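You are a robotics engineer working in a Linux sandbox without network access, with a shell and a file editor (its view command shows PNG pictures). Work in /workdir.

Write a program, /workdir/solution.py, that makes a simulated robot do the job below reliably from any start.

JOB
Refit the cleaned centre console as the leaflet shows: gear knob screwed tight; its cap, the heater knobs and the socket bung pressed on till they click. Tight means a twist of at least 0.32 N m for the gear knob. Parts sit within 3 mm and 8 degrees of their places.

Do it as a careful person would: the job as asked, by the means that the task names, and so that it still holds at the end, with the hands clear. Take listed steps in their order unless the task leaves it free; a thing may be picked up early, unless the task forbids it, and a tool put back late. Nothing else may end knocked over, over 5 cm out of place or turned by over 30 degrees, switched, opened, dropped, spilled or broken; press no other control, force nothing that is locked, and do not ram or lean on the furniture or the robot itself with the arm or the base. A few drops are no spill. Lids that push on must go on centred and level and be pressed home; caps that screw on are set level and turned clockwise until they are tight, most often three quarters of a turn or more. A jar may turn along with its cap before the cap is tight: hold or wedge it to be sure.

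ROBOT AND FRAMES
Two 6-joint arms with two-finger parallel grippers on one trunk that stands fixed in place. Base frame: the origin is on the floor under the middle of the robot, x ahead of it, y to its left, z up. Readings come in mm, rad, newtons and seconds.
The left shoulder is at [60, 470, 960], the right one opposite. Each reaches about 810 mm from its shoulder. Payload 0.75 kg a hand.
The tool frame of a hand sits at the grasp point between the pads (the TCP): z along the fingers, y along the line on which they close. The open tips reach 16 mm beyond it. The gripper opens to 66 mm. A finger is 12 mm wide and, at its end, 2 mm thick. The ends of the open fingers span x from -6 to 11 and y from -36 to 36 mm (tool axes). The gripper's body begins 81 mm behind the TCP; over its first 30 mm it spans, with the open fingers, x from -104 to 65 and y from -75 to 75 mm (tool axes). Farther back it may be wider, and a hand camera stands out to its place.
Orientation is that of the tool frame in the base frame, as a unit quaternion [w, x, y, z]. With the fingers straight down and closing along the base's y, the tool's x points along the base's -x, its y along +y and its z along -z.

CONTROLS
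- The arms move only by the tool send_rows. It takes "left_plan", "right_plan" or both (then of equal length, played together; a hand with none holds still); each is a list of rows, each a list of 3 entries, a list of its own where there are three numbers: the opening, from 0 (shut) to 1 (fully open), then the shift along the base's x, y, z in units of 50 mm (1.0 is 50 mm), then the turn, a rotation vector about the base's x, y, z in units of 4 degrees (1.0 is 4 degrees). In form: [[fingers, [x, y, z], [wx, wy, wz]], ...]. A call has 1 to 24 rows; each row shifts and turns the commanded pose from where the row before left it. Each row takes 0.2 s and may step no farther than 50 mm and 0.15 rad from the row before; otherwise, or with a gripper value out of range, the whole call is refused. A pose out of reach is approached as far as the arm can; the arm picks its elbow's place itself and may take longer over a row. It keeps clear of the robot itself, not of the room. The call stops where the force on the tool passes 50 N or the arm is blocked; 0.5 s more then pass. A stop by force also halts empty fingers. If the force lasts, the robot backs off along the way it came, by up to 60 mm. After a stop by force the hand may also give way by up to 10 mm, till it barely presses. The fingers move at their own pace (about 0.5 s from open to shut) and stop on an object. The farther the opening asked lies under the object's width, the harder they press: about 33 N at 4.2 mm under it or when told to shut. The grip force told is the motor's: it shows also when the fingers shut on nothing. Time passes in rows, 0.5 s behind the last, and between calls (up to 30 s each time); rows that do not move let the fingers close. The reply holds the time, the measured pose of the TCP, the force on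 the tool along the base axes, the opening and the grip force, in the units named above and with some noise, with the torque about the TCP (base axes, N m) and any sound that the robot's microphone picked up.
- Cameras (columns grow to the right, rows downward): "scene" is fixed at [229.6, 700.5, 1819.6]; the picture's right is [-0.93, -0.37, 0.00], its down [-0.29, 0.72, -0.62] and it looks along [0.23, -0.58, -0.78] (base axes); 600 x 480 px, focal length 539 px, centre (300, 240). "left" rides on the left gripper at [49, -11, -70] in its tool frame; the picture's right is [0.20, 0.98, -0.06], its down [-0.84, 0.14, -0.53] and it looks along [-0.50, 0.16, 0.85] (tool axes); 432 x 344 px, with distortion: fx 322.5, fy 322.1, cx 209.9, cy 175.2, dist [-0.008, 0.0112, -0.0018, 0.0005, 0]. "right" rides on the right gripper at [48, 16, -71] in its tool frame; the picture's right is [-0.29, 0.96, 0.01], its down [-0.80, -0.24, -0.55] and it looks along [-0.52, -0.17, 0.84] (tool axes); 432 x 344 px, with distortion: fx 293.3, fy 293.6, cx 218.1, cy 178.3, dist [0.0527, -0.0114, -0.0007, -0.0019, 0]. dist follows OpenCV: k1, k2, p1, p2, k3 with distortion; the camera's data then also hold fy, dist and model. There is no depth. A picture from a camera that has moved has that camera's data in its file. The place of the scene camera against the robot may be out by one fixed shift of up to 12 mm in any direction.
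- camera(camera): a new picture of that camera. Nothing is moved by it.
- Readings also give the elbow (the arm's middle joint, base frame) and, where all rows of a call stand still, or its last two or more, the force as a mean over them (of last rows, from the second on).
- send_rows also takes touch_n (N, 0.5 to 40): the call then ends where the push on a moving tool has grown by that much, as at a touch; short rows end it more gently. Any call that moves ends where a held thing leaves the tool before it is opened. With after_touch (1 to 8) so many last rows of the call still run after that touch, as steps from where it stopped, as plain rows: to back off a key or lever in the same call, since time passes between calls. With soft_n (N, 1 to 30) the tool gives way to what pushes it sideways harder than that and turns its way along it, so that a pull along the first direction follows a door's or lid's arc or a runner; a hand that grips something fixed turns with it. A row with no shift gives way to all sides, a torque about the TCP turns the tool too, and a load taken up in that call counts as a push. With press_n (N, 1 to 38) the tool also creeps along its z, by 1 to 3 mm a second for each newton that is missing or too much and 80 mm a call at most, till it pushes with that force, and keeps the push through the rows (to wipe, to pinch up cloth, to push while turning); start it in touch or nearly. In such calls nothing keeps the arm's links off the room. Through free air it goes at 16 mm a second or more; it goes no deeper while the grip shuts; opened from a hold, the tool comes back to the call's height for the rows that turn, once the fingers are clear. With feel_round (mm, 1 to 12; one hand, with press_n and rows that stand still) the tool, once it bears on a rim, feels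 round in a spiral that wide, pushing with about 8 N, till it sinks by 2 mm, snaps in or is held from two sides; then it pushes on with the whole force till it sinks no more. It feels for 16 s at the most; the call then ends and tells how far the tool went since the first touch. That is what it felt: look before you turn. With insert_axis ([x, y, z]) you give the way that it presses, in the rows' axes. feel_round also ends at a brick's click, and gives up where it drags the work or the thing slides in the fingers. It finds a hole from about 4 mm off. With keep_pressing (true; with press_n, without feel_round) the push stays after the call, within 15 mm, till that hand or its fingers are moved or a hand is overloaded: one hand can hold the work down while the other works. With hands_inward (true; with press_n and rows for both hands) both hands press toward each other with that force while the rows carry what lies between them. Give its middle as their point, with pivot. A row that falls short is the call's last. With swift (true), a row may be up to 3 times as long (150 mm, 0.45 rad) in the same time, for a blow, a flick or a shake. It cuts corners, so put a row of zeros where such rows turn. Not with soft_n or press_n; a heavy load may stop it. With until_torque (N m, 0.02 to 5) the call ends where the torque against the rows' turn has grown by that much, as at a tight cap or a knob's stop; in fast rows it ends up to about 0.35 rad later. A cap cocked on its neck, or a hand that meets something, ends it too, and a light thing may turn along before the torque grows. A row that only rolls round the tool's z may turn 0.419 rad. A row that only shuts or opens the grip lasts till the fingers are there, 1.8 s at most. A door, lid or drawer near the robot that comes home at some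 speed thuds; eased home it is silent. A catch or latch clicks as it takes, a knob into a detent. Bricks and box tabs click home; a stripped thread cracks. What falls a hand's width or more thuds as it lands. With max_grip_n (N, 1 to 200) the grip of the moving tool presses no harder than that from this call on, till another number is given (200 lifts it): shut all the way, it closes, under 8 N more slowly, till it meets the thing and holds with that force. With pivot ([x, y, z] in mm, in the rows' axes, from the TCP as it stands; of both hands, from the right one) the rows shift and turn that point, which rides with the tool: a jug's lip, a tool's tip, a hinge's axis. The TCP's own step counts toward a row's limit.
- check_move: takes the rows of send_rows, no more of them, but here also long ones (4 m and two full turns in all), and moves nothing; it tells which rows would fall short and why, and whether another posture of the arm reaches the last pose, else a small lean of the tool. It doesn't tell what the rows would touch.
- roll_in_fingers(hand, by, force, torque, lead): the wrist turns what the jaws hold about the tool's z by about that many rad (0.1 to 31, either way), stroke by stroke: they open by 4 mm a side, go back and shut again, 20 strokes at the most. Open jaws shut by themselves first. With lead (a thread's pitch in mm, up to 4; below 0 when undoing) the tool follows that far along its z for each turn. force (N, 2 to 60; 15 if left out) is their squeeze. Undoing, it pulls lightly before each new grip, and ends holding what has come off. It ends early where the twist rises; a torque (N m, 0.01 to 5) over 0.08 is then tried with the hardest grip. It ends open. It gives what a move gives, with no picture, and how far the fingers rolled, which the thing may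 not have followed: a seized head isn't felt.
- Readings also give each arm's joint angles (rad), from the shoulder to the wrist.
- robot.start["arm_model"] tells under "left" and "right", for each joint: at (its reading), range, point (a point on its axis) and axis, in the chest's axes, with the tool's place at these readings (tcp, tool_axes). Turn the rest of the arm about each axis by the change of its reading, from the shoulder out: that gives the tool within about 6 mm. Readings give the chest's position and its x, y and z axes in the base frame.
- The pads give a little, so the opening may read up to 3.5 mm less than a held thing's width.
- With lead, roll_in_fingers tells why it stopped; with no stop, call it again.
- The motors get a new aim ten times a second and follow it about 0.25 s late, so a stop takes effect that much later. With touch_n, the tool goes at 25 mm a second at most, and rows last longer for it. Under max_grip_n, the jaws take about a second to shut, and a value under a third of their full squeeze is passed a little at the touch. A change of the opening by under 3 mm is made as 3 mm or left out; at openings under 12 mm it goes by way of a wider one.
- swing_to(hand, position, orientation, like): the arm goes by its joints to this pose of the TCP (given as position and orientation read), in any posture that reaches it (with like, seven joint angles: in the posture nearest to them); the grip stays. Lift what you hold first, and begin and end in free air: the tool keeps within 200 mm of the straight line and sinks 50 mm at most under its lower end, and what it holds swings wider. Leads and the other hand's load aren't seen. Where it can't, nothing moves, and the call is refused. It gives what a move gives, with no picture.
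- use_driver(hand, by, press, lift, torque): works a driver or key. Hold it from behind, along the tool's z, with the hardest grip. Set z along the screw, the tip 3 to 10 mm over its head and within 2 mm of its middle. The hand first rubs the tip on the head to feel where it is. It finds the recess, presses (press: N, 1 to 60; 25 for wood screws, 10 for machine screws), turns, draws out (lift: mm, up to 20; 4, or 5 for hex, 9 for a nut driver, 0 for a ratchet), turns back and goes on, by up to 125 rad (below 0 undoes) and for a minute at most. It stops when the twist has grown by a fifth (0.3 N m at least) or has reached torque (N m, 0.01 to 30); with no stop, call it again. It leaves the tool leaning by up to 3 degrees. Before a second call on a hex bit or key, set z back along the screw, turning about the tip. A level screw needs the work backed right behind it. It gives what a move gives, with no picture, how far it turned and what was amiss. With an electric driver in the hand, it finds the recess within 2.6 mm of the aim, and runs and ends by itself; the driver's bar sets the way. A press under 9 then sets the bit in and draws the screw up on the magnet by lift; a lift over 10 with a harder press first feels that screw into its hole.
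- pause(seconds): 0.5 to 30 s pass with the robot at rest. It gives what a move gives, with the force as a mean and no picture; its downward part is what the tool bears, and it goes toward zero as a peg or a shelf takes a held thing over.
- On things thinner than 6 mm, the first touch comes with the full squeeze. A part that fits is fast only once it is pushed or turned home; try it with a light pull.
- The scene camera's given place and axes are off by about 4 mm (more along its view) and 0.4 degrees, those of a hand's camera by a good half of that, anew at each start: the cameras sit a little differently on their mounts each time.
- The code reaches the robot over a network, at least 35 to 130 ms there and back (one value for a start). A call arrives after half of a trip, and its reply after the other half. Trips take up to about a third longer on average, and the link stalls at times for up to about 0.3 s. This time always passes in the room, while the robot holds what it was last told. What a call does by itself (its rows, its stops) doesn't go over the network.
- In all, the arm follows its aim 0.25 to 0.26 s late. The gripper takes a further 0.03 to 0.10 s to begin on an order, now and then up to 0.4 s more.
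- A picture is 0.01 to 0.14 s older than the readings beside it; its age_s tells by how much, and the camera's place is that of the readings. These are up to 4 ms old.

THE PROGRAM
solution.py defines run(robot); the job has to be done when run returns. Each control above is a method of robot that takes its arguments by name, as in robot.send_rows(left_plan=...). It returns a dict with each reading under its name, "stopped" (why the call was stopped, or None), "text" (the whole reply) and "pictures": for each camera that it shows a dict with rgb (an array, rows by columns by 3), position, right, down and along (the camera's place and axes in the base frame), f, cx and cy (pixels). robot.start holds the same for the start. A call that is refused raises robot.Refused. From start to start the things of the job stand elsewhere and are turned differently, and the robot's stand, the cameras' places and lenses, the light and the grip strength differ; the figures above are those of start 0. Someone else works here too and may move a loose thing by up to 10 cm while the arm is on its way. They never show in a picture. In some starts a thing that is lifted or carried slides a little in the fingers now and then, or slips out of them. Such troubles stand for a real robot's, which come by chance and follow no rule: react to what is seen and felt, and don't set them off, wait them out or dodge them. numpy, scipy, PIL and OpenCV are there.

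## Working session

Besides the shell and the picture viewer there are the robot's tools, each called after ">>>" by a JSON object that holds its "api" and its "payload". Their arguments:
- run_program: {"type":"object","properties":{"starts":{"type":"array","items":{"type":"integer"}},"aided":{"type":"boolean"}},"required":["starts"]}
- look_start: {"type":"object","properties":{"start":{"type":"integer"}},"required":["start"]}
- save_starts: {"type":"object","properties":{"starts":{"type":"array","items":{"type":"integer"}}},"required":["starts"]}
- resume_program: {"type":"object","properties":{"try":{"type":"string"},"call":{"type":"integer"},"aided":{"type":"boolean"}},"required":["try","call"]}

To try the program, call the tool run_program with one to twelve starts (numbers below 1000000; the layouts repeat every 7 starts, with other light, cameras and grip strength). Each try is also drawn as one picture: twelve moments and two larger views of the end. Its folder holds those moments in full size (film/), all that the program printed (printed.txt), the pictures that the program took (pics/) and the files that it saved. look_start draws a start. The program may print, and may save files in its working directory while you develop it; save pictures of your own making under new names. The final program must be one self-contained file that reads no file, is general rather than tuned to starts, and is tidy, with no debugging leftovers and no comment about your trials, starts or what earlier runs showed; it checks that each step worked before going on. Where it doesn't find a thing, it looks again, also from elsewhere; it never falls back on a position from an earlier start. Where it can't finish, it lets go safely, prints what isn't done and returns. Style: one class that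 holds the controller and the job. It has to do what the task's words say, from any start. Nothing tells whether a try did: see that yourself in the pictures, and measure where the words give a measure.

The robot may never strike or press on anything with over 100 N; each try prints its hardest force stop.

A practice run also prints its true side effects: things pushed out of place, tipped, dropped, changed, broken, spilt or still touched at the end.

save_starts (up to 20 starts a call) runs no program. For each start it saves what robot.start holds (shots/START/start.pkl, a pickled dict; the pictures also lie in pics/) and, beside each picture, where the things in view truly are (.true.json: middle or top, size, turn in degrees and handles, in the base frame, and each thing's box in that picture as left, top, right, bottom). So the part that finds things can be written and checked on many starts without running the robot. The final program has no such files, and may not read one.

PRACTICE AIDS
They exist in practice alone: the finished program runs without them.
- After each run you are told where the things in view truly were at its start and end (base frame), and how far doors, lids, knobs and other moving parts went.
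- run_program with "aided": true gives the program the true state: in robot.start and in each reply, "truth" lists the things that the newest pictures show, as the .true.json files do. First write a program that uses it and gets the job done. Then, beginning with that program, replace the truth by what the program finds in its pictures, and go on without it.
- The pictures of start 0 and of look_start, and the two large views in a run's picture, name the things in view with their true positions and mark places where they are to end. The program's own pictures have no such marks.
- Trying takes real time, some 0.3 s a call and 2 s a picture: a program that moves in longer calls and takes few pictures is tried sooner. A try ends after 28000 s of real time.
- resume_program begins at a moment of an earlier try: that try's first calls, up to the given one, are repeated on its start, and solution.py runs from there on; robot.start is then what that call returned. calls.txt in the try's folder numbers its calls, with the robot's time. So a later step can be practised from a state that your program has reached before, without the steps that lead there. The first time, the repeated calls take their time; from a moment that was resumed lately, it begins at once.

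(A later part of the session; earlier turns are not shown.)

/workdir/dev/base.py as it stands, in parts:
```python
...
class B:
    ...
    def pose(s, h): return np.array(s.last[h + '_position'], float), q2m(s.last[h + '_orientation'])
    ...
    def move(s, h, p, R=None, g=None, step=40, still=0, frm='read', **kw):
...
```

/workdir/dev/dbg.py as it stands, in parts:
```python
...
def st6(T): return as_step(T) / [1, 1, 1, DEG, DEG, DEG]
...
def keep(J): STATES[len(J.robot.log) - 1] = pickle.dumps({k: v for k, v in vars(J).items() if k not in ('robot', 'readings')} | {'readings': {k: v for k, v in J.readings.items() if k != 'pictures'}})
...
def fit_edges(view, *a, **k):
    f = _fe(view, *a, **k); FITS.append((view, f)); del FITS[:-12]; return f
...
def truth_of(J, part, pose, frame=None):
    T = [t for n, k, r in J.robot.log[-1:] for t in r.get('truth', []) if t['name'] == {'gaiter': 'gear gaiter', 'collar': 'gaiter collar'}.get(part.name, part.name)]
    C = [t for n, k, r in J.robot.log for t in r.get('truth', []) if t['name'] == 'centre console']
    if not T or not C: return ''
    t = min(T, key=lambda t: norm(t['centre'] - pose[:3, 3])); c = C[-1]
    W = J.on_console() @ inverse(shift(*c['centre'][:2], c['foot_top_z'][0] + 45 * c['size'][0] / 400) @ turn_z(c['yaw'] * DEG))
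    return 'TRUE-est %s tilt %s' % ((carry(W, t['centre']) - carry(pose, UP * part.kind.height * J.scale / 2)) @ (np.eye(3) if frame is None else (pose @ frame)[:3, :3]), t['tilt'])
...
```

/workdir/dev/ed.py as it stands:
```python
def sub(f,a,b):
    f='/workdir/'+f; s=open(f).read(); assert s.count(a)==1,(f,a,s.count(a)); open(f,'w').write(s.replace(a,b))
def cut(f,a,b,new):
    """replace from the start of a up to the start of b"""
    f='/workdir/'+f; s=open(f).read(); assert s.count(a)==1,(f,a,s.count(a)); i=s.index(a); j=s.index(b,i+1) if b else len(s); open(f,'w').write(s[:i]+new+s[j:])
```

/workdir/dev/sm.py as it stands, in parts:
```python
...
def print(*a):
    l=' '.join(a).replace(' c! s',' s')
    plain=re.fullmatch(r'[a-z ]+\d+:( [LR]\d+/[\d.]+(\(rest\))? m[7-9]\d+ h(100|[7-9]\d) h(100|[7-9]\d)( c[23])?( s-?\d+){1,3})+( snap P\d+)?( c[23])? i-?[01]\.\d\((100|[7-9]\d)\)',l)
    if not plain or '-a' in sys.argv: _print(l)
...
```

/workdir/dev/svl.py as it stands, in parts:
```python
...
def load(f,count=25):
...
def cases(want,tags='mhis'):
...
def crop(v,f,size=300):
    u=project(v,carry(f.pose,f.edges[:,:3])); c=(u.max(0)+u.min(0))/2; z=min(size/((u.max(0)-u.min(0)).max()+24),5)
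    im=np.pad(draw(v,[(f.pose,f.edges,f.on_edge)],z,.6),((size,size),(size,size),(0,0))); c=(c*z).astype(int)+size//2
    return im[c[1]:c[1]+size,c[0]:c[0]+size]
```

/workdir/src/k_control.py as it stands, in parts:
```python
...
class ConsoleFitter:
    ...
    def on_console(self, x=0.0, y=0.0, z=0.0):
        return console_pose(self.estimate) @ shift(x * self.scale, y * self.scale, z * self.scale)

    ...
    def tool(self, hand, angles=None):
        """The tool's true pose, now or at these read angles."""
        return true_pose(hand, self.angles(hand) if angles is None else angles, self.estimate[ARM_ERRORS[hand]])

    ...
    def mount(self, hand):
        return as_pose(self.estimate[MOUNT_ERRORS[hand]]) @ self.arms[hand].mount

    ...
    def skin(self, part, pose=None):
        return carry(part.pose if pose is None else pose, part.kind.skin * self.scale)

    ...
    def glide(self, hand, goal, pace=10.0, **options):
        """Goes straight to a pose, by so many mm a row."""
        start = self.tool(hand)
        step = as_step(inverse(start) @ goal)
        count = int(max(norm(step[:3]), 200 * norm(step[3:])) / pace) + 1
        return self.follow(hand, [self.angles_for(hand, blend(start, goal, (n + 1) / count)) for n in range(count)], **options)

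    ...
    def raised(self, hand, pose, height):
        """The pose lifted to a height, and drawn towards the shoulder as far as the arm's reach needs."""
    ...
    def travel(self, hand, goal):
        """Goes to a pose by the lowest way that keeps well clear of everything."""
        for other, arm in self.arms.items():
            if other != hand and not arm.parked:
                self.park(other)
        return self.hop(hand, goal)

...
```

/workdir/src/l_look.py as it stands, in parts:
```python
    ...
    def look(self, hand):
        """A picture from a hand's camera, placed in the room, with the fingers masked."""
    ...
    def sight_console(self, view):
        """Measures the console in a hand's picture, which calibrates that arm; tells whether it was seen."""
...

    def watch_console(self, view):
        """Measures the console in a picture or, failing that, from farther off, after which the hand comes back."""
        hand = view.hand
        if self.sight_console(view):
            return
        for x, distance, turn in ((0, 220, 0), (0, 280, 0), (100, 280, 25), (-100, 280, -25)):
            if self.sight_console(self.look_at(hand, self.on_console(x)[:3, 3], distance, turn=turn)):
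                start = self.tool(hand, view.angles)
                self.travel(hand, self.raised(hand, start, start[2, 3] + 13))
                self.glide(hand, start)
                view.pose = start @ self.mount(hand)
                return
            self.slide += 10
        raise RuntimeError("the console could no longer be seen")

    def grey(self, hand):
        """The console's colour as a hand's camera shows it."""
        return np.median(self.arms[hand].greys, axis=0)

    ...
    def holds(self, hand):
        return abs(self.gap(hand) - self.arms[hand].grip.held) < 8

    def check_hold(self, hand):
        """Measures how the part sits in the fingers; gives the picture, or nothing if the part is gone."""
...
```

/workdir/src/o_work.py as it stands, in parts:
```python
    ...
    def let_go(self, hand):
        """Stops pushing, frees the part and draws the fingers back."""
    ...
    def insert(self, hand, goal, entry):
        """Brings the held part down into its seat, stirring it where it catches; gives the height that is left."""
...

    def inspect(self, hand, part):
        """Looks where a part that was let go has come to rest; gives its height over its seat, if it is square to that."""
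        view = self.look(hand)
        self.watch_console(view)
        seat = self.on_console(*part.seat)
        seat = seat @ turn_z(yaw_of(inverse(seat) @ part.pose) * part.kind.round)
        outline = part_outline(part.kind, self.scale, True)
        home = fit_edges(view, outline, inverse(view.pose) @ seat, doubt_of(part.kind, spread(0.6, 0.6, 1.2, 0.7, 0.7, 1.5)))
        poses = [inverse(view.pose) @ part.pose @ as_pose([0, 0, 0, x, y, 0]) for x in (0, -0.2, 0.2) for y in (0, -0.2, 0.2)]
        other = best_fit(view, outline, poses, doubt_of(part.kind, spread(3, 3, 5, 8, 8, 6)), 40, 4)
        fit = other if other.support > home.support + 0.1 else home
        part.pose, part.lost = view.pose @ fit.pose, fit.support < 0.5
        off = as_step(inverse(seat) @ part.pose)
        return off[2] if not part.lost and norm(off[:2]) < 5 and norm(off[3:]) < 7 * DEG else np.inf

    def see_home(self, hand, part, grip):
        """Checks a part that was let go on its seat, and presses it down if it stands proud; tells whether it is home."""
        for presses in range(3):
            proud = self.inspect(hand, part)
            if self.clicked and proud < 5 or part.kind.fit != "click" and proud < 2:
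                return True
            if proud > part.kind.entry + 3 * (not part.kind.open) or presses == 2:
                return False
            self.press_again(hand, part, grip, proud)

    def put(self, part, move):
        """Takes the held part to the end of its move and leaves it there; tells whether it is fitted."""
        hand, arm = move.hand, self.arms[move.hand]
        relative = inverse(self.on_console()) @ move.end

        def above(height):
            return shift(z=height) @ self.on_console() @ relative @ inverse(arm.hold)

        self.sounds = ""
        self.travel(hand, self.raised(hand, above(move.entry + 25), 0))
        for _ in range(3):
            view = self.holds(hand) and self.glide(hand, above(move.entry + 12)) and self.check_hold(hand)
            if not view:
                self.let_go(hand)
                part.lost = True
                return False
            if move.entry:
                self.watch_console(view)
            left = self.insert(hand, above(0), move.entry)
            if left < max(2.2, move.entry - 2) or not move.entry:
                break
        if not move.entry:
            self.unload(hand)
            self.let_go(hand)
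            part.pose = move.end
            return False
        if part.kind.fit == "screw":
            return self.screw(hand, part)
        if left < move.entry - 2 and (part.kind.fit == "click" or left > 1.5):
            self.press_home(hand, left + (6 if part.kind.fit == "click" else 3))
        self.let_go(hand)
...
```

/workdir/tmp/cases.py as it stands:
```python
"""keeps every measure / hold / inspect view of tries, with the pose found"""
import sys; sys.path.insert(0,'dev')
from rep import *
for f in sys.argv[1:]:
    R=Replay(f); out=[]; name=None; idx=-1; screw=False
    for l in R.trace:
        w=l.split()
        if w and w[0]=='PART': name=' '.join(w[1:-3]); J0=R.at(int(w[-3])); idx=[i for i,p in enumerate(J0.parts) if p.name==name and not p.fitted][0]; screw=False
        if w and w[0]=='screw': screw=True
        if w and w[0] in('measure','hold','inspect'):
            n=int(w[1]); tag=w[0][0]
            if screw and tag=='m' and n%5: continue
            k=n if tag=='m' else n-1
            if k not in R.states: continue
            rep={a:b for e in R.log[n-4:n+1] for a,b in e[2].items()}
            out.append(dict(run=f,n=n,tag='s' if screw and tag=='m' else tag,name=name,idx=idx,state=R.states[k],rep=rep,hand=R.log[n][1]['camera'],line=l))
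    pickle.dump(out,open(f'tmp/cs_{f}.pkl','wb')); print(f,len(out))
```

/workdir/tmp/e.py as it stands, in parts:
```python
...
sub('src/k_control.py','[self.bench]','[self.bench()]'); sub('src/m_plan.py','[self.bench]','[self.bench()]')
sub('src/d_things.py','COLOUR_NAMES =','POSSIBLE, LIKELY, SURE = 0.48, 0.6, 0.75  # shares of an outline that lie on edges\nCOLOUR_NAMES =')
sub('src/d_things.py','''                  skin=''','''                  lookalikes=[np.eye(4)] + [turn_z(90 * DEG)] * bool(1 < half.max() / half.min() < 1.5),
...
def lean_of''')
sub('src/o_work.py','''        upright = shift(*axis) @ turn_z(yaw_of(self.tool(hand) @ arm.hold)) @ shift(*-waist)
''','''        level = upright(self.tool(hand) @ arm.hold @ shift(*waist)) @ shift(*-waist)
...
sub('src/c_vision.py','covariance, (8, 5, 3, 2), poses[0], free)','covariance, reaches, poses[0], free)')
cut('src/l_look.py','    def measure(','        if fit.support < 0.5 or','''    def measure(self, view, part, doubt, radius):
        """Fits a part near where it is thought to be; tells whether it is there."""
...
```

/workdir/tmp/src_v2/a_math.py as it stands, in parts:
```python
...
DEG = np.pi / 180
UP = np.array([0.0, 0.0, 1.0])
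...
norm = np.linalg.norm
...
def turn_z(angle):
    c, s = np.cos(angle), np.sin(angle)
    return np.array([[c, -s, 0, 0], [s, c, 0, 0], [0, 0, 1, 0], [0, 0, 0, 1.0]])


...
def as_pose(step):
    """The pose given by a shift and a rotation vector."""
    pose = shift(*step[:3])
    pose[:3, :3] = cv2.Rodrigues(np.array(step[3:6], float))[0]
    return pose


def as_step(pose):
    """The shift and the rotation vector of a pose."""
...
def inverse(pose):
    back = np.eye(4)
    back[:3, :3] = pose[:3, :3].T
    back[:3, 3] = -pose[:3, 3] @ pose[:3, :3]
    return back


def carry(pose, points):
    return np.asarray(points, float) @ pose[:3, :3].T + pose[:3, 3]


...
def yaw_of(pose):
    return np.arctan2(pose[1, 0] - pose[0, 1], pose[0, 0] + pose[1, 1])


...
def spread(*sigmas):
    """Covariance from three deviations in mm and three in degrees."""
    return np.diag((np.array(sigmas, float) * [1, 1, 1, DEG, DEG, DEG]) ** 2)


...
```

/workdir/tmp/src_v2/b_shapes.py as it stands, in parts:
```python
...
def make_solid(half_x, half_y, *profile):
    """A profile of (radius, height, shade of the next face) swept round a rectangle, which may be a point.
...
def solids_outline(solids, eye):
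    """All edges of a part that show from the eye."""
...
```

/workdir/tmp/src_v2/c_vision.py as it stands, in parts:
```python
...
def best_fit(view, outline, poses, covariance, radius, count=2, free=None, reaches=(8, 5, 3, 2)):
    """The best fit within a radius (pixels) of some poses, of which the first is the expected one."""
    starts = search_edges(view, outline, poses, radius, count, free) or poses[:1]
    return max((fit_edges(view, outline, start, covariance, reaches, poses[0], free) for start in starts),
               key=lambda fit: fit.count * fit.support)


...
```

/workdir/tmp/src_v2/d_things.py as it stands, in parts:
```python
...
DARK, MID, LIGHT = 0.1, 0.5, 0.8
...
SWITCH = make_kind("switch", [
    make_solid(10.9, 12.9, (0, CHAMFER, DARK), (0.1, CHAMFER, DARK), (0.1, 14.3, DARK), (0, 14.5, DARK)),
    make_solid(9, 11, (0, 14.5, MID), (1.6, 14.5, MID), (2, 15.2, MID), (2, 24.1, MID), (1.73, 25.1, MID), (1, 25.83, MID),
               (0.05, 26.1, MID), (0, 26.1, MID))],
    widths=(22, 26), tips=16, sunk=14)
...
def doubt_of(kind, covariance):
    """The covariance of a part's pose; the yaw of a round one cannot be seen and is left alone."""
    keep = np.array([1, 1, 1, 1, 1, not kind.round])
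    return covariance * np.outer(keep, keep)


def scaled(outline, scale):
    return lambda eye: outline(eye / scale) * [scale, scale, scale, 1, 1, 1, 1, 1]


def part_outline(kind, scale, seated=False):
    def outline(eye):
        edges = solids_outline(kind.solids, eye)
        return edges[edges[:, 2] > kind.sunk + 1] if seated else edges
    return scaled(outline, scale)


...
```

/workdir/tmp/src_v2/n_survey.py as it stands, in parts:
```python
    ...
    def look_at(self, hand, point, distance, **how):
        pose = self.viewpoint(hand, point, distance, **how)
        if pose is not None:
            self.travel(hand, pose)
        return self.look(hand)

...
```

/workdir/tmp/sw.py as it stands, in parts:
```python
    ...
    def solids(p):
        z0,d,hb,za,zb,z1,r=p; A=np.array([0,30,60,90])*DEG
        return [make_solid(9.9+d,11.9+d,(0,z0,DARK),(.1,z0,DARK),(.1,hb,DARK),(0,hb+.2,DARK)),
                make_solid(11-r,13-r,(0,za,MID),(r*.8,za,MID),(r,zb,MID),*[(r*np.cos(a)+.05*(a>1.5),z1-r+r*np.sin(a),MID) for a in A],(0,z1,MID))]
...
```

```bash
cd /workdir; python tmp/cases.py $(cd runs; ls -d 026_*) >/dev/null; cat > tmp/insp.py <<'E'
import sys; sys.path.insert(0,'dev')
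from svl import *
np.set_printoptions(precision=1)
res={}
for c in cases('','i'):
    J,v,part=c.J,c.view,c.part; J.slide=0; kind=part.kind
    if not J.sight_console(v): print('nosight',c.run,c.n,c.name); continue
    seat=J.on_console(*part.seat); seat=seat@turn_z(yaw_of(inverse(seat)@part.pose)*kind.round); e=inverse(v.pose)@seat
    t=S.truth_of(J,part,seat)
    def ol(eye):
        E=solids_outline(kind.solids,eye); return E[E[:,2]>kind.sunk-.6]
    outline=scaled(ol,J.scale)
    home=best_fit(v,outline,[e],doubt_of(kind,spread(1,1,1.2,1,1,2)),8,2)
    poses=[inverse(v.pose)@part.pose@as_pose([0,0,0,x,y,0]) for x in (0,-.2,.2) for y in (0,-.2,.2)]
    other=best_fit(v,outline,poses,doubt_of(kind,spread(3,3,5,8,8,6)),40,4)
    res.setdefault(kind.name,[]).append((c.run,c.n,home.support,S.st6(inverse(e)@home.pose),other.support,S.st6(inverse(e)@other.pose),t))
pickle.dump(res,open('tmp/insp.pkl','wb'))
for k,r in res.items():
    good=[x for x in r if x[4]<=x[2]+.07 and x[2]>.6 and abs(x[3][2])<1.6]
    if good: print(k,len(good),'sup %.2f min %.2f'%(np.mean([x[2] for x in good]),min(x[2] for x in good)),np.mean([x[3] for x in good],0),np.std([x[3] for x in good],0))
    for x in r:
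        if not any(x is g for g in good) or ('tilt' in x[6] and int(x[6].split()[-1])>3): print('    ',x[0],x[1],'%.2f'%x[2],x[3],'%.2f'%x[4],x[5],x[6])
E
python tmp/insp.py
```

```text
nosight 025_start5 1160 gear knob
nosight 025_start7 559 cup liner
switch 89 sup 0.94 min 0.78 [-0.1  0.2  0.4 -0.1 -0.  -0. ] [0.4 0.4 0.3 0.2 0.2 0.4]
     020_start0 139 0.70 [ 0.3 -1.1  0.4  0.5  0.2  0.6] 0.94 [-1.6 -1.8  3.2 -0.8 -7.5 -0.4] TRUE-est [ 0.9 -0.8  0.4] tilt 0
     023_start3 151 0.69 [-1.7  0.3  0.4 -0.4 -0.6 -1.1] 0.94 [-1.  -0.   0.4 -1.4  0.8  0.1] TRUE-est [-0.5  0.4  0.3] tilt 0
     023_start3 292 0.80 [-1.3  0.4  0.6 -0.2 -0.5 -0.8] 0.91 [-2.1 -0.4  7.2  8.7  1.   0.3] TRUE-est [-0.4  0.5  0.3] tilt 0
     023_start4 130 0.86 [ 1.1  0.3  0.4 -0.3  0.4  0.9] 0.93 [ 0.8 -1.3  2.4  5.9  1.   2.2] TRUE-est [-0.7  0.2  0.3] tilt 0
     023_start4 160 0.72 [ 1.  -0.3 -0.1  0.1  0.4  0.3] 0.91 [ 0.7 -2.1  4.   6.8  0.8  0.6] TRUE-est [-0.7  0.4  0.3] tilt 0
     023_start4 189 0.86 [ 1.5  0.4  0.3 -0.1  0.6  0. ] 0.94 [ 0.8 -0.7  1.9 -1.1  3.1  0.4] TRUE-est [ 0.3 -0.3  0.3] tilt 0
     025_start3 312 0.75 [-1.1  0.1  0.4  0.1 -0.4 -0.6] 0.95 [-1.6 -1.6  4.9  8.6  0.9  0.1] TRUE-est [-0.3 -0.6  0.3] tilt 0
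     025_start3 520 0.72 [-1.3  0.6  0.5 -0.2 -0.4 -0.5] 0.93 [-0.3  1.2 -0.2  0.4  0.  -0.3] TRUE-est [ 0.5 -0.2  0.3] tilt 0
     025_start7 352 0.74 [-0.   0.2  0.4 -0.1  0.  -0.5] 0.84 [-1.9 -2.1  7.7 12.3  0.8 -0.1] TRUE-est [0.1 0.6 0.4] tilt 0
     026_start15 293 0.77 [-0.3 -1.1  0.4  0.5 -0.1 -0.2] 0.88 [ 2.2 -1.2  5.5 -0.1  8.5 -0.6] TRUE-est [-0.3  0.3 -0.4] tilt 0
     026_start3 235 0.80 [-1.5  0.3  0.7 -0.  -0.6 -0.6] 0.94 [-1.1 -1.2  3.3  7.6 -1.7 -1.1] TRUE-est [0.1 0.6 0.3] tilt 0
     026_start3 312 0.85 [-0.8  0.4  0.3  0.  -0.3 -0.2] 0.94 [-1.9 -1.2  4.5  9.1  0.7  0.2] TRUE-est [-0.4 -0.2  0.3] tilt 0
     026_start3 542 0.79 [-0.3  0.4  0.  -0.1 -0.1 -0.1] 0.98 [-0.3  1.  -0.4  1.1  0.1 -0.2] TRUE-est [ 0.4 -0.3  0.3] tilt 0
     026_start4 137 0.76 [ 1.   0.3  0.4 -0.1  0.3  0.6] 0.94 [ 1.  -1.1  4.8  9.  -0.1  0.9] TRUE-est [ 0.3 -0.6  0.3] tilt 0
     026_start4 169 0.82 [ 0.7  0.5  0.4 -0.1  0.3  0.1] 0.94 [ 0.3  1.6 -0.6  1.5 -0.6  1.3] TRUE-est [ 0.2 -0.3  0.3] tilt 0
     026_start5 118 0.83 [ 0.8  1.4  0.7 -0.5  0.3  0.3] 0.91 [ 3.   0.1  4.3  7.4 -2.  -1.1] TRUE-est [ 0.3 -0.1  0.3] tilt 0
     026_start5 202 0.77 [-0.1  0.   0.2 -0.  -0.1  0.1] 0.91 [-2.   0.8 -0.6  0.8  3.8  2.1] TRUE-est [0.2 0.3 0.3] tilt 0
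     026_start5 314 0.81 [-0.5  0.4  0.7 -0.2 -0.2 -0.2] 0.99 [-0.7  0.4  0.7 -0.3  0.6  0.2] TRUE-est [0.7 1.2 0.3] tilt 0
     026_start5 389 0.81 [-0.3  0.3  0.9 -0.  -0.2 -0.1] 1.00 [-0.7  0.2  1.1  0.1  0.8  0.1] TRUE-est [0.4 0.8 0.3] tilt 0
     026_start5 461 0.70 [-1.3  0.5  0.6 -0.2 -0.4 -0.3] 0.99 [-0.7  0.8  0.5  0.4  0.4 -0.1] TRUE-est [1.2 0.3 0.3] tilt 0
socket bung 16 sup 0.90 min 0.83 [ 0.1  0.2 -0.1 -0.2  0.1 -0. ] [0.3 0.2 0.3 0.3 0.3 0. ]
     023_start6 404 0.86 [ 1.   2.3  2.6 -1.5  0.7  0. ] 0.92 [ 0.2  1.4  2.4 -4.2  2.8 -0. ] 
     023_start6 428 0.87 [ 0.6  2.2  1.9 -1.5  0.4  0. ] 0.93 [-0.4  0.4  2.9 -4.6  2.1  0. ] 
     023_start6 452 0.86 [ 0.6  2.2  2.  -1.5  0.5  0. ] 0.93 [-0.4 -0.2  3.4 -5.2  2.3 -0. ] 
     023_start6 498 0.89 [ 1.   1.6  1.7 -1.3  0.7  0. ] 0.92 [ 0.3  0.4  2.3 -3.4  2.   0. ] 
     023_start6 524 0.90 [ 0.9  1.8  1.6 -1.2  0.6  0. ] 0.93 [ 0.1 -0.   3.2 -3.8  1.8  0. ] 
heater knob 33 sup 0.92 min 0.81 [ 0.   0.2  0.3  0.1 -0.1 -0. ] [0.4 0.3 0.4 0.2 0.1 0. ]
cup liner 26 sup 0.92 min 0.86 [ 0.1  0.1  0.1 -0.3 -0.  -0. ] [0.2 0.3 0.2 0.3 0.1 0. ]
     020_start1 466 0.41 [-0.7 -1.4 -0.7  1.3 -0.7 -0. ] 0.94 [ 0.5  1.5 30.4  1.3 -0.  -0. ] TRUE-est [-0.5  0.  30.7] tilt 1
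     020_start1 493 0.39 [ 1.3  0.4  0.8 -0.5  1.3  0. ] 0.63 [ 0.   0.2 19.4  5.9  0.1 -0. ] TRUE-est [-1.9 -1.  18.7] tilt 9
     020_start1 523 0.61 [ 0.7  0.6  2.1 -0.2  0.2  0. ] 0.32 [ 5.  19.1 16.1 25.8 -3.9 -0.3] TRUE-est [-1.3 -1.1  2.8] tilt 3
     020_start1 577 0.36 [-0.3 -1.8 -0.   1.4 -0.2  0. ] 0.84 [ 0.6  0.4 30.3 -0.  -0.7 -0. ] TRUE-est [-1.4  0.3 30.8] tilt 1
     020_start1 595 0.45 [ 0.7  1.4  1.1 -1.5  0.6  0. ] 0.85 [ 0.4 -0.  18.5  4.4  0.5  0. ] TRUE-est [-1.4 -0.7 17.8] tilt 5
     020_start1 612 0.49 [ 0.7  0.6  0.6 -0.7  0.6  0. ] 0.76 [ 0.2 -0.3 11.2  2.8  0.6  0. ] TRUE-est [-1.4 -0.7  9.8] tilt 4
     020_start1 648 0.43 [ 0.8 -2.1 -0.2  1.6  0.6  0. ] 0.87 [ 1.5 -0.3 16.9 -3.2  0.2  0. ] TRUE-est [-0.3  0.7 17.8] tilt 5
     020_start1 662 0.45 [ 0.6  2.5  1.5 -2.3  0.5 -0. ] 0.81 [-0.1  1.2 14.9  0.5  0.7 -0. ] TRUE-est [-0.3  0.7 14.8] tilt 1
     020_start1 681 0.67 [ 0.7 -0.   0.5  0.2  0.5  0. ] 0.89 [-0.7 -0.9  6.9  1.8  2.1 -0.1] TRUE-est [-1.3 -0.3  5.8] tilt 4
     023_start6 743 0.82 [ 0.2  0.3  1.2 -0.4  1.4  0. ] 0.89 [-1.4  0.   1.1 -0.8  3.  -0. ] TRUE-est [-0.6 -0.4  1.5] tilt 3
     026_start13 577 0.72 [0.5 0.7 0.8 0.  1.1 0. ] 0.86 [-1.1  2.6  0.7  2.   2.4 -0. ] TRUE-est [-0.2 -0.3  1.5] tilt 3
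coin holder 16 sup 0.88 min 0.83 [ 0.1 -0.2 -0.6  0.   0.1 -0.2] [0.4 0.4 0.3 0.2 0.2 0.2]
     026_start5 730 0.72 [-0.7 -0.7 -0.9 -0.1 -0.4  0.2] 0.81 [-1.   9.2  5.6  7.5  0.8 -0.3] TRUE-est [7.8 1.1 7.8] tilt 10
gaiter 14 sup 0.81 min 0.70 [-0.1  0.2 -0.   0.2  0.1 -0.1] [0.3 0.5 0.3 0.1 0.1 0.2]
     025_start2 712 0.58 [ 0.2  1.4  4.8 -0.3 -0.6  0.2] 0.70 [-0.   1.   6.2  1.1  0.5 -2. ] TRUE-est [0.3 0.  6.2] tilt 0
     025_start2 737 0.58 [ 0.6  1.4  4.8 -0.6 -0.5  0.2] 0.70 [ 0.5  1.5  6.1  1.   0.3 -3.4] TRUE-est [0.3 0.  6.2] tilt 0
     025_start2 768 0.56 [ 0.9  1.5  4.9 -0.4 -0.5  0.5] 0.69 [ 0.9  0.4  6.6  0.7  0.5 -3.1] TRUE-est [ 0.3 -1.   6.2] tilt 0
     025_start2 822 0.57 [-0.6  1.1  4.6  0.1 -0.6  1.1] 0.69 [ 0.1 -0.6  6.5  0.7  0.8  2.8] TRUE-est [-0.7  0.   6.2] tilt 0
     025_start2 851 0.59 [-0.1  1.2  5.  -0.5 -0.2 -0.5] 0.70 [0.5 0.7 6.6 0.6 0.8 3.4] TRUE-est [0.3 0.  6.2] tilt 0
     025_start2 876 0.60 [-1.5  0.4  4.1 -0.3 -0.1  0.8] 0.72 [ 0.8 -1.9  6.5 -0.   0.5  3.5] TRUE-est [-0.7  0.   6.2] tilt 0
     025_start2 933 0.60 [-0.1  1.1  4.6  0.2 -0.3  0. ] 0.71 [-0.   0.4  5.9  1.2  1.1  4.9] TRUE-est [-0.7 -1.   6.2] tilt 0
     025_start2 962 0.61 [-1.1  0.7  4.5 -0.5 -0.3  0.1] 0.74 [-0.2  0.2  6.2  0.5  0.7  1.2] TRUE-est [0.3 1.  6.2] tilt 0
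     025_start2 987 0.60 [-0.7  0.9  4.3 -0.2 -0.5  0.1] 0.71 [ 0.5 -0.9  6.2  0.1  0.4  1.8] TRUE-est [-0.7  1.   6.2] tilt 0
     025_start2 1045 0.54 [-0.3  0.8  4.   0.4 -0.5 -0.2] 0.71 [ 0.3 -1.   5.9  1.4  1.3  3.9] TRUE-est [-1.7 -1.   6.2] tilt 0
     025_start2 1071 0.55 [-0.5  0.6  4.1 -0.1 -0.2 -0.4] 0.73 [ 0.7 -1.   6.3  1.   1.   4.7] TRUE-est [ 0.3 -1.   6.2] tilt 0
     025_start2 1102 0.58 [-0.6  0.3  4.4 -0.1 -0.3 -1.1] 0.69 [ 0.2 -0.7  6.2  1.   0.7  5. ] TRUE-est [0.3 0.  6.2] tilt 0
     025_start2 1161 0.59 [-0.3  0.7  5.  -0.5  0.3 -0.8] 0.72 [-0.3  1.4  6.1  1.6  1.4  3.8] TRUE-est [-1.4  0.   6.2] tilt 0
     025_start2 1185 0.65 [-0.1  0.8  5.  -0.3  0.4 -0.6] 0.72 [-0.   1.3  5.9  1.2  1.2  4.9] TRUE-est [-0.3 -1.   6.2] tilt 0
     025_start2 1209 0.60 [-0.8  1.   4.7 -0.  -0.6  1. ] 0.71 [-1.3  1.1  6.1  1.3  1.1  5.9] TRUE-est [-0.4  1.   6.2] tilt 0
     025_start2 1266 0.57 [-0.4  1.2  4.6 -0.2 -0.4 -0. ] 0.71 [-0.9  1.8  5.8  1.4  1.1  1.5] TRUE-est [-0.4  0.   6.2] tilt 0
     025_start2 1291 0.58 [-1.3  0.5  4.1 -0.4  0.2  0.7] 0.70 [ 0.3 -0.2  6.   1.   0.7  2.4] TRUE-est [-1.4  0.   6.2] tilt 0
     025_start2 1319 0.62 [-1.   0.6  4.6  0.   0.3  0.8] 0.73 [ 0.8 -0.8  6.3  0.8  0.7  3.6] TRUE-est [-0.7  0.   6.2] tilt 0
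     025_start2 1381 0.62 [-0.5  0.8  5.  -0.2  0.2  0.1] 0.71 [0.4 0.4 6.2 1.  0.7 1.1] TRUE-est [-1.3 -1.   6.2] tilt 0
     025_start2 1405 0.58 [-0.8  0.9  5.1 -0.8 -0.2  0.1] 0.70 [-0.4  1.1  6.6  0.8  0.6  1.7] TRUE-est [-0.4  0.   6.2] tilt 0
     025_start2 1430 0.60 [-0.8  1.1  5.  -0.5 -0.2  0.7] 0.72 [0.1 0.3 6.6 0.5 0.5 2.9] TRUE-est [-0.3 -1.   6.2] tilt 0
     025_start3 807 0.44 [-0.3  1.2  1.9 -0.5 -0.4  0.2] 0.79 [-0.6  5.1  2.9  5.   0.2 -0.1] TRUE-est [ 1.5 -0.1  3.4] tilt 5
     026_start2 685 0.45 [ 0.5  0.6  2.  -0.2 -0.4  0.1] 0.77 [ 0.9  3.8  3.6  5.1  0.5 -0.5] TRUE-est [1.3 0.  3.2] tilt 5
     026_start2 711 0.48 [ 0.4  0.7  2.1 -0.  -0.7  0.2] 0.77 [ 0.1  4.1  3.2  5.1  0.5 -1.4] TRUE-est [1.3 0.  3.2] tilt 5
     026_start2 738 0.47 [ 0.6  0.7  2.3  0.  -0.7 -0.1] 0.79 [ 0.3  4.1  3.4  5.1  0.5 -1.6] TRUE-est [2.3 0.  3.2] tilt 5
collar 14 sup 0.73 min 0.62 [ 0.   0.1  0.3  0.  -0.1  0. ] [0.4 0.3 0.3 0.1 0.2 0. ]
gear knob 8 sup 0.80 min 0.75 [-0.3 -0.  -0.1 -0.1 -0.2 -0. ] [0.7 0.5 0.6 0.3 0.3 0. ]
     026_start15 776 0.59 [-0.1  1.2  1.2 -1.  -0.1 -0. ] 0.45 [-1.2 -3.3 20.9  8.6 -1.4 -0. ] TRUE-est [-0.9  0.   5.9] tilt 0
     026_start2 1012 0.30 [ 0.   0.6  1.9 -0.1 -0.1 -0. ] 0.34 [ 4.6 -3.2 25.3  6.3 13.3 -0. ] TRUE-est [0.3 0.  5.8] tilt 0
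     026_start4 886 0.36 [-1.   1.   2.7 -0.4 -0.4  0. ] 0.58 [ 1.1  0.3 51.6 -6.6 -2.8 -0. ] TRUE-est [ 0.5 -0.3  7.8] tilt 0
     026_start5 967 0.85 [-0.8  1.6  4.5 -0.5 -0.2  0. ] 0.32 [ 5.  -2.6 25.2 -2.3 12.  -0. ] TRUE-est [-0.2 -0.   4.6] tilt 0
knob cap 7 sup 0.92 min 0.84 [-0.1  0.1  0.5 -0.1  0.   0. ] [0.1 0.2 0.3 0.1 0.1 0. ]
     023_start6 1264 0.98 [ 0.1  0.3  1.6 -0.   0.1  0. ] 0.99 [-0.  -0.1  2.  -0.1  0.2  0. ] TRUE-est [-0.8 -0.3  1.5] tilt 0
     025_start3 1266 0.92 [-0.7  0.6  1.8 -0.2 -0.   0. ] 0.92 [-0.8  0.6  1.9 -0.1  0.1  0. ] TRUE-est [-0.1 -0.1  1.9] tilt 0
```

```bash
cd /workdir; cat > tmp/a.py <<'E'
import sys; sys.path.insert(0,'dev')
from svl import *
want={('020_start0',139),('023_start3',151),('023_start4',160),('025_start3',520),('026_start5',461),('025_start7',352),('026_start5',202),('026_start4',137)}
ims=[]; keep=[]
for c in cases('switch','i'):
    J,v,part=c.J,c.view,c.part; J.slide=0; kind=part.kind; J.sight_console(v)
    e=inverse(v.pose)@J.on_console(*part.seat); v.slopes={}; keep.append((c.run,c.n,J.scale,Record(**{**vars(v),'soft':None}),e,inverse(v.pose)@part.pose))
    if (c.run,c.n) not in want: continue
    def ol(eye):
        E=solids_outline(kind.solids,eye); return E[E[:,2]>kind.sunk-.6]
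    f=fit_edges(v,scaled(ol,J.scale),e,spread(.01,.01,.01,.01,.01,.01)); ims.append(crop(v,f))
pickle.dump(keep,open('tmp/seated.pkl','wb'))
cv2.imwrite('tmp/m.png',np.vstack([np.hstack(ims[:4]),np.hstack(ims[4:])])[...,::-1])
E
python tmp/a.py
```

```text
(no output)
```

View /workdir/tmp/m.png

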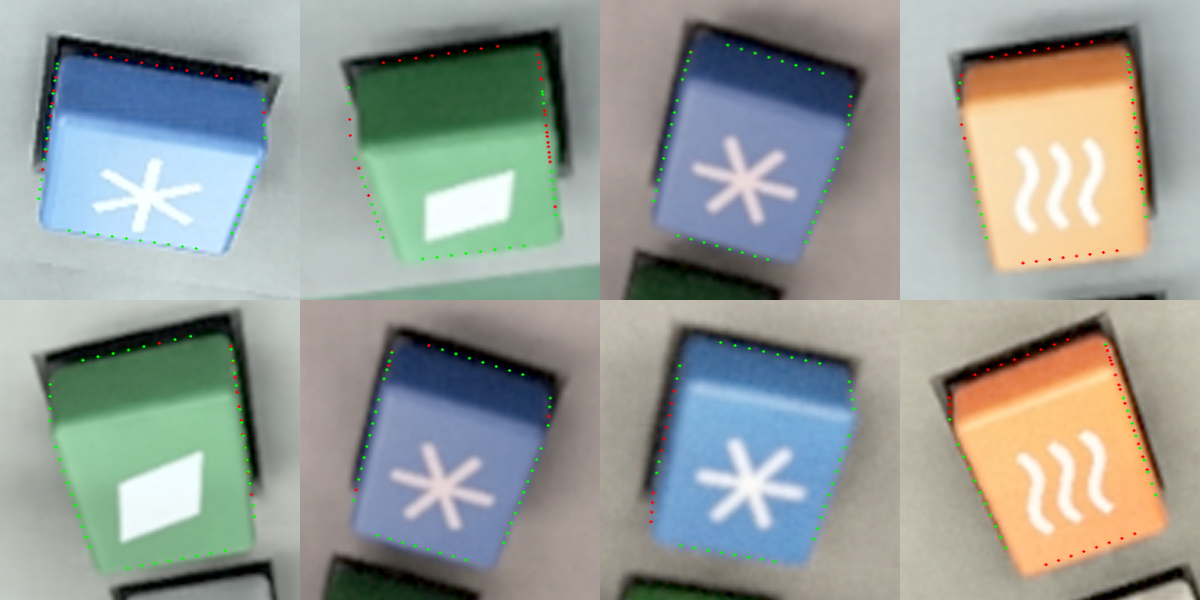

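```bash
cd /workdir; cat > tmp/a.py <<'E'
import sys; sys.path.insert(0,'dev')
from svl import *
np.set_printoptions(precision=2)
keep=pickle.load(open('tmp/seated.pkl','rb'))
for k in keep: k[3].soft=cv2.GaussianBlur(k[3].rgb.astype('f4'),(0,0),.7)
def model(i):
    P=[(0,14.5),(1.6,14.5),(2,15.2),(2,24.1),(1.9,24.6),(1.73,25.1),(1,25.83),(.05,26.1),(0,26.1)]
    return [SWITCH.solids[0],make_solid(9,11,*[(*p,MID if n<i else LIGHT) for n,p in enumerate(P)])]
for i in (99,3,4,5):
    so=model(i); out=[]
    def ol(eye):
        E=solids_outline(so,eye); return E[E[:,2]>14.4]
    for run,n,k,v,e,p in keep:
        o=scaled(ol,k); cov=spread(1,1,1.2,1,1,2)
        home=max([fit_edges(v,o,e,cov,r) for r in ((3,2,2),(7,3,2))]+[best_fit(v,o,[e],cov,8,2,reaches=(3,2))],key=lambda f:f.support)
        other=best_fit(v,o,[p@as_pose([0,0,0,x,y,0]) for x in (0,-.2,.2) for y in (0,-.2,.2)],spread(3,3,5,8,8,6),40,4); v.slopes={}
        out.append((home.support,other.support-home.support,*S.st6(inverse(e)@home.pose),*S.st6(inverse(e)@other.pose)))
    out=np.array(out); print(i,out.mean(0),out.std(0),out[:,0].min(),np.sort(out[:,1])[-5:],sep='\n   ')
E
python tmp/a.py
```

```text
99
   [ 0.96  0.01 -0.09  0.28  0.35 -0.13 -0.01 -0.02 -0.06  0.3   0.61  0.76 -0.14  0.05]
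   [0.04 0.03 0.43 0.33 0.3  0.17 0.17 0.32 0.81 0.94 1.23 2.96 1.4  0.71]
   0.78335584555517
   [0.05 0.06 0.07 0.08 0.08]
3
   [ 0.86  0.08 -0.09  0.28  0.35 -0.16 -0.01 -0.02 -0.21 -0.24  0.83 -0.97  0.38  0.1 ]
   [0.06 0.04 0.43 0.33 0.3  0.19 0.19 0.32 0.96 0.88 1.2  4.15 1.74 0.76]
   0.7246678064963028
   [0.15 0.16 0.16 0.17 0.17]
4
   [ 0.92  0.03 -0.1   0.26  0.37 -0.2  -0.02 -0.02 -0.11 -0.06  0.62 -0.7   0.08  0.04]
   [0.05 0.03 0.41 0.32 0.31 0.24 0.24 0.33 0.71 0.89 0.81 2.57 1.45 0.81]
   0.7961782412017656
   [0.09 0.09 0.1  0.15 0.17]
5
   [ 0.92  0.02 -0.09  0.26  0.36 -0.09 -0.06 -0.02  0.05  0.44  0.29  0.34 -0.27 -0.02]
   [0.04 0.03 0.42 0.33 0.32 0.2  0.19 0.33 0.76 0.97 0.97 2.47 1.18 0.78]
   0.8001593019286121
   [0.07 0.07 0.07 0.07 0.1 ]
```

```bash
cd /workdir; python - <<'E'
import sys; sys.path.insert(0,'dev')
from ed import *
sub('src/d_things.py','edges[:, 2] > kind.sunk + 1]','edges[:, 2] > kind.sunk + 0.4]')
cut('src/l_look.py','    def watch_console','    def grey','''    def glance(self, hand, point, distance, turn):
        """A look from elsewhere, after which the hand comes back."""
        start = self.tool(hand)
        view = self.look_at(hand, point, distance, turn=turn)
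        self.travel(hand, self.raised(hand, start, start[2, 3] + 13))
        self.glide(hand, start)
        return view

    def watch_console(self, view):
        """Measures the console in a picture or, failing that, from farther off."""
        if self.sight_console(view):
            return
        for x, distance, turn in ((0, 220, 0), (0, 280, 0), (100, 280, 25), (-100, 280, -25)):
            if self.sight_console(self.glance(view.hand, self.on_console(x)[:3, 3], distance, turn)):
                view.pose = self.tool(view.hand, view.angles) @ self.mount(view.hand)
                return
            self.slide += 10
        raise RuntimeError("the console could no longer be seen")

''')
cut('src/o_work.py','    def inspect','    def see_home','''    def confirm(self, view, kind, pose):
        """The best fit of a part on the console that stays close to a pose."""
        outline, doubt = part_outline(kind, self.scale, True), doubt_of(kind, spread(1, 1, 1.2, 1, 1, 2))
        pose = inverse(view.pose) @ pose
        return max(fit_edges(view, outline, pose, doubt, (3, 2, 2)), fit_edges(view, outline, pose, doubt),
                   best_fit(view, outline, [pose], doubt, 8, reaches=(3, 2)), key=lambda fit: fit.support)

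    def inspect(self, hand, part):
        """Looks where a part that was let go has come to rest; gives its height over its seat, if it is square to that."""
        view, kind = self.look(hand), part.kind
        self.watch_console(view)
        seat = self.on_console(*part.seat)
        seat = seat @ turn_z(yaw_of(inverse(seat) @ part.pose) * kind.round)
        poses = [inverse(view.pose) @ part.pose @ as_pose([0, 0, 0, x, y, 0]) for x in (0, -0.2, 0.2) for y in (0, -0.2, 0.2)]
        other = best_fit(view, part_outline(kind, self.scale, True), poses, doubt_of(kind, spread(3, 3, 5, 8, 8, 6)), 40, 4)
        home = self.confirm(view, kind, seat)
        lead = other.support - home.support
        if 0.03 < lead < 0.2 and np.abs(self.skin(part, other.pose) - self.skin(part, home.pose)).max() > 2:
            second = self.glance(hand, carry(seat, kind.sunk * UP), 170, 20)
            self.sight_console(second)
            lead += self.confirm(second, kind, view.pose @ other.pose).support - self.confirm(second, kind, seat).support
        fit = other if lead > 0.08 else home
        part.pose, part.lost = view.pose @ fit.pose, fit.support < 0.5
        off = as_step(inverse(seat) @ part.pose)
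        return off[2] if not part.lost and norm(off[:2]) < 3.5 and norm(off[3:]) < 7 * DEG else np.inf

''')
cut('src/o_work.py','''        self.sounds = ""
        self.travel''','''        if not move.entry:
            self.unload''','''        self.sounds, entry, tight = "", move.entry, part.kind.hollow or part.kind.fit != "loose"
        self.travel(hand, self.raised(hand, above(entry + 25), 0))
        for _ in range(3):
            view = self.holds(hand) and self.glide(hand, above(entry + 12)) and self.check_hold(hand)
            if not view:
                self.let_go(hand)
                part.lost = True
                return False
            if entry == move.entry > 0:
                self.watch_console(view)
            left = self.insert(hand, above(0), entry)
            if left < max(3.2, tight * (entry - 2)) or not entry:
                break
            entry = min(entry, max(left + 2, part.kind.sunk * self.scale))
''')
E
python dev/build.py dev/dbg.py
```

```text
(no output)
```

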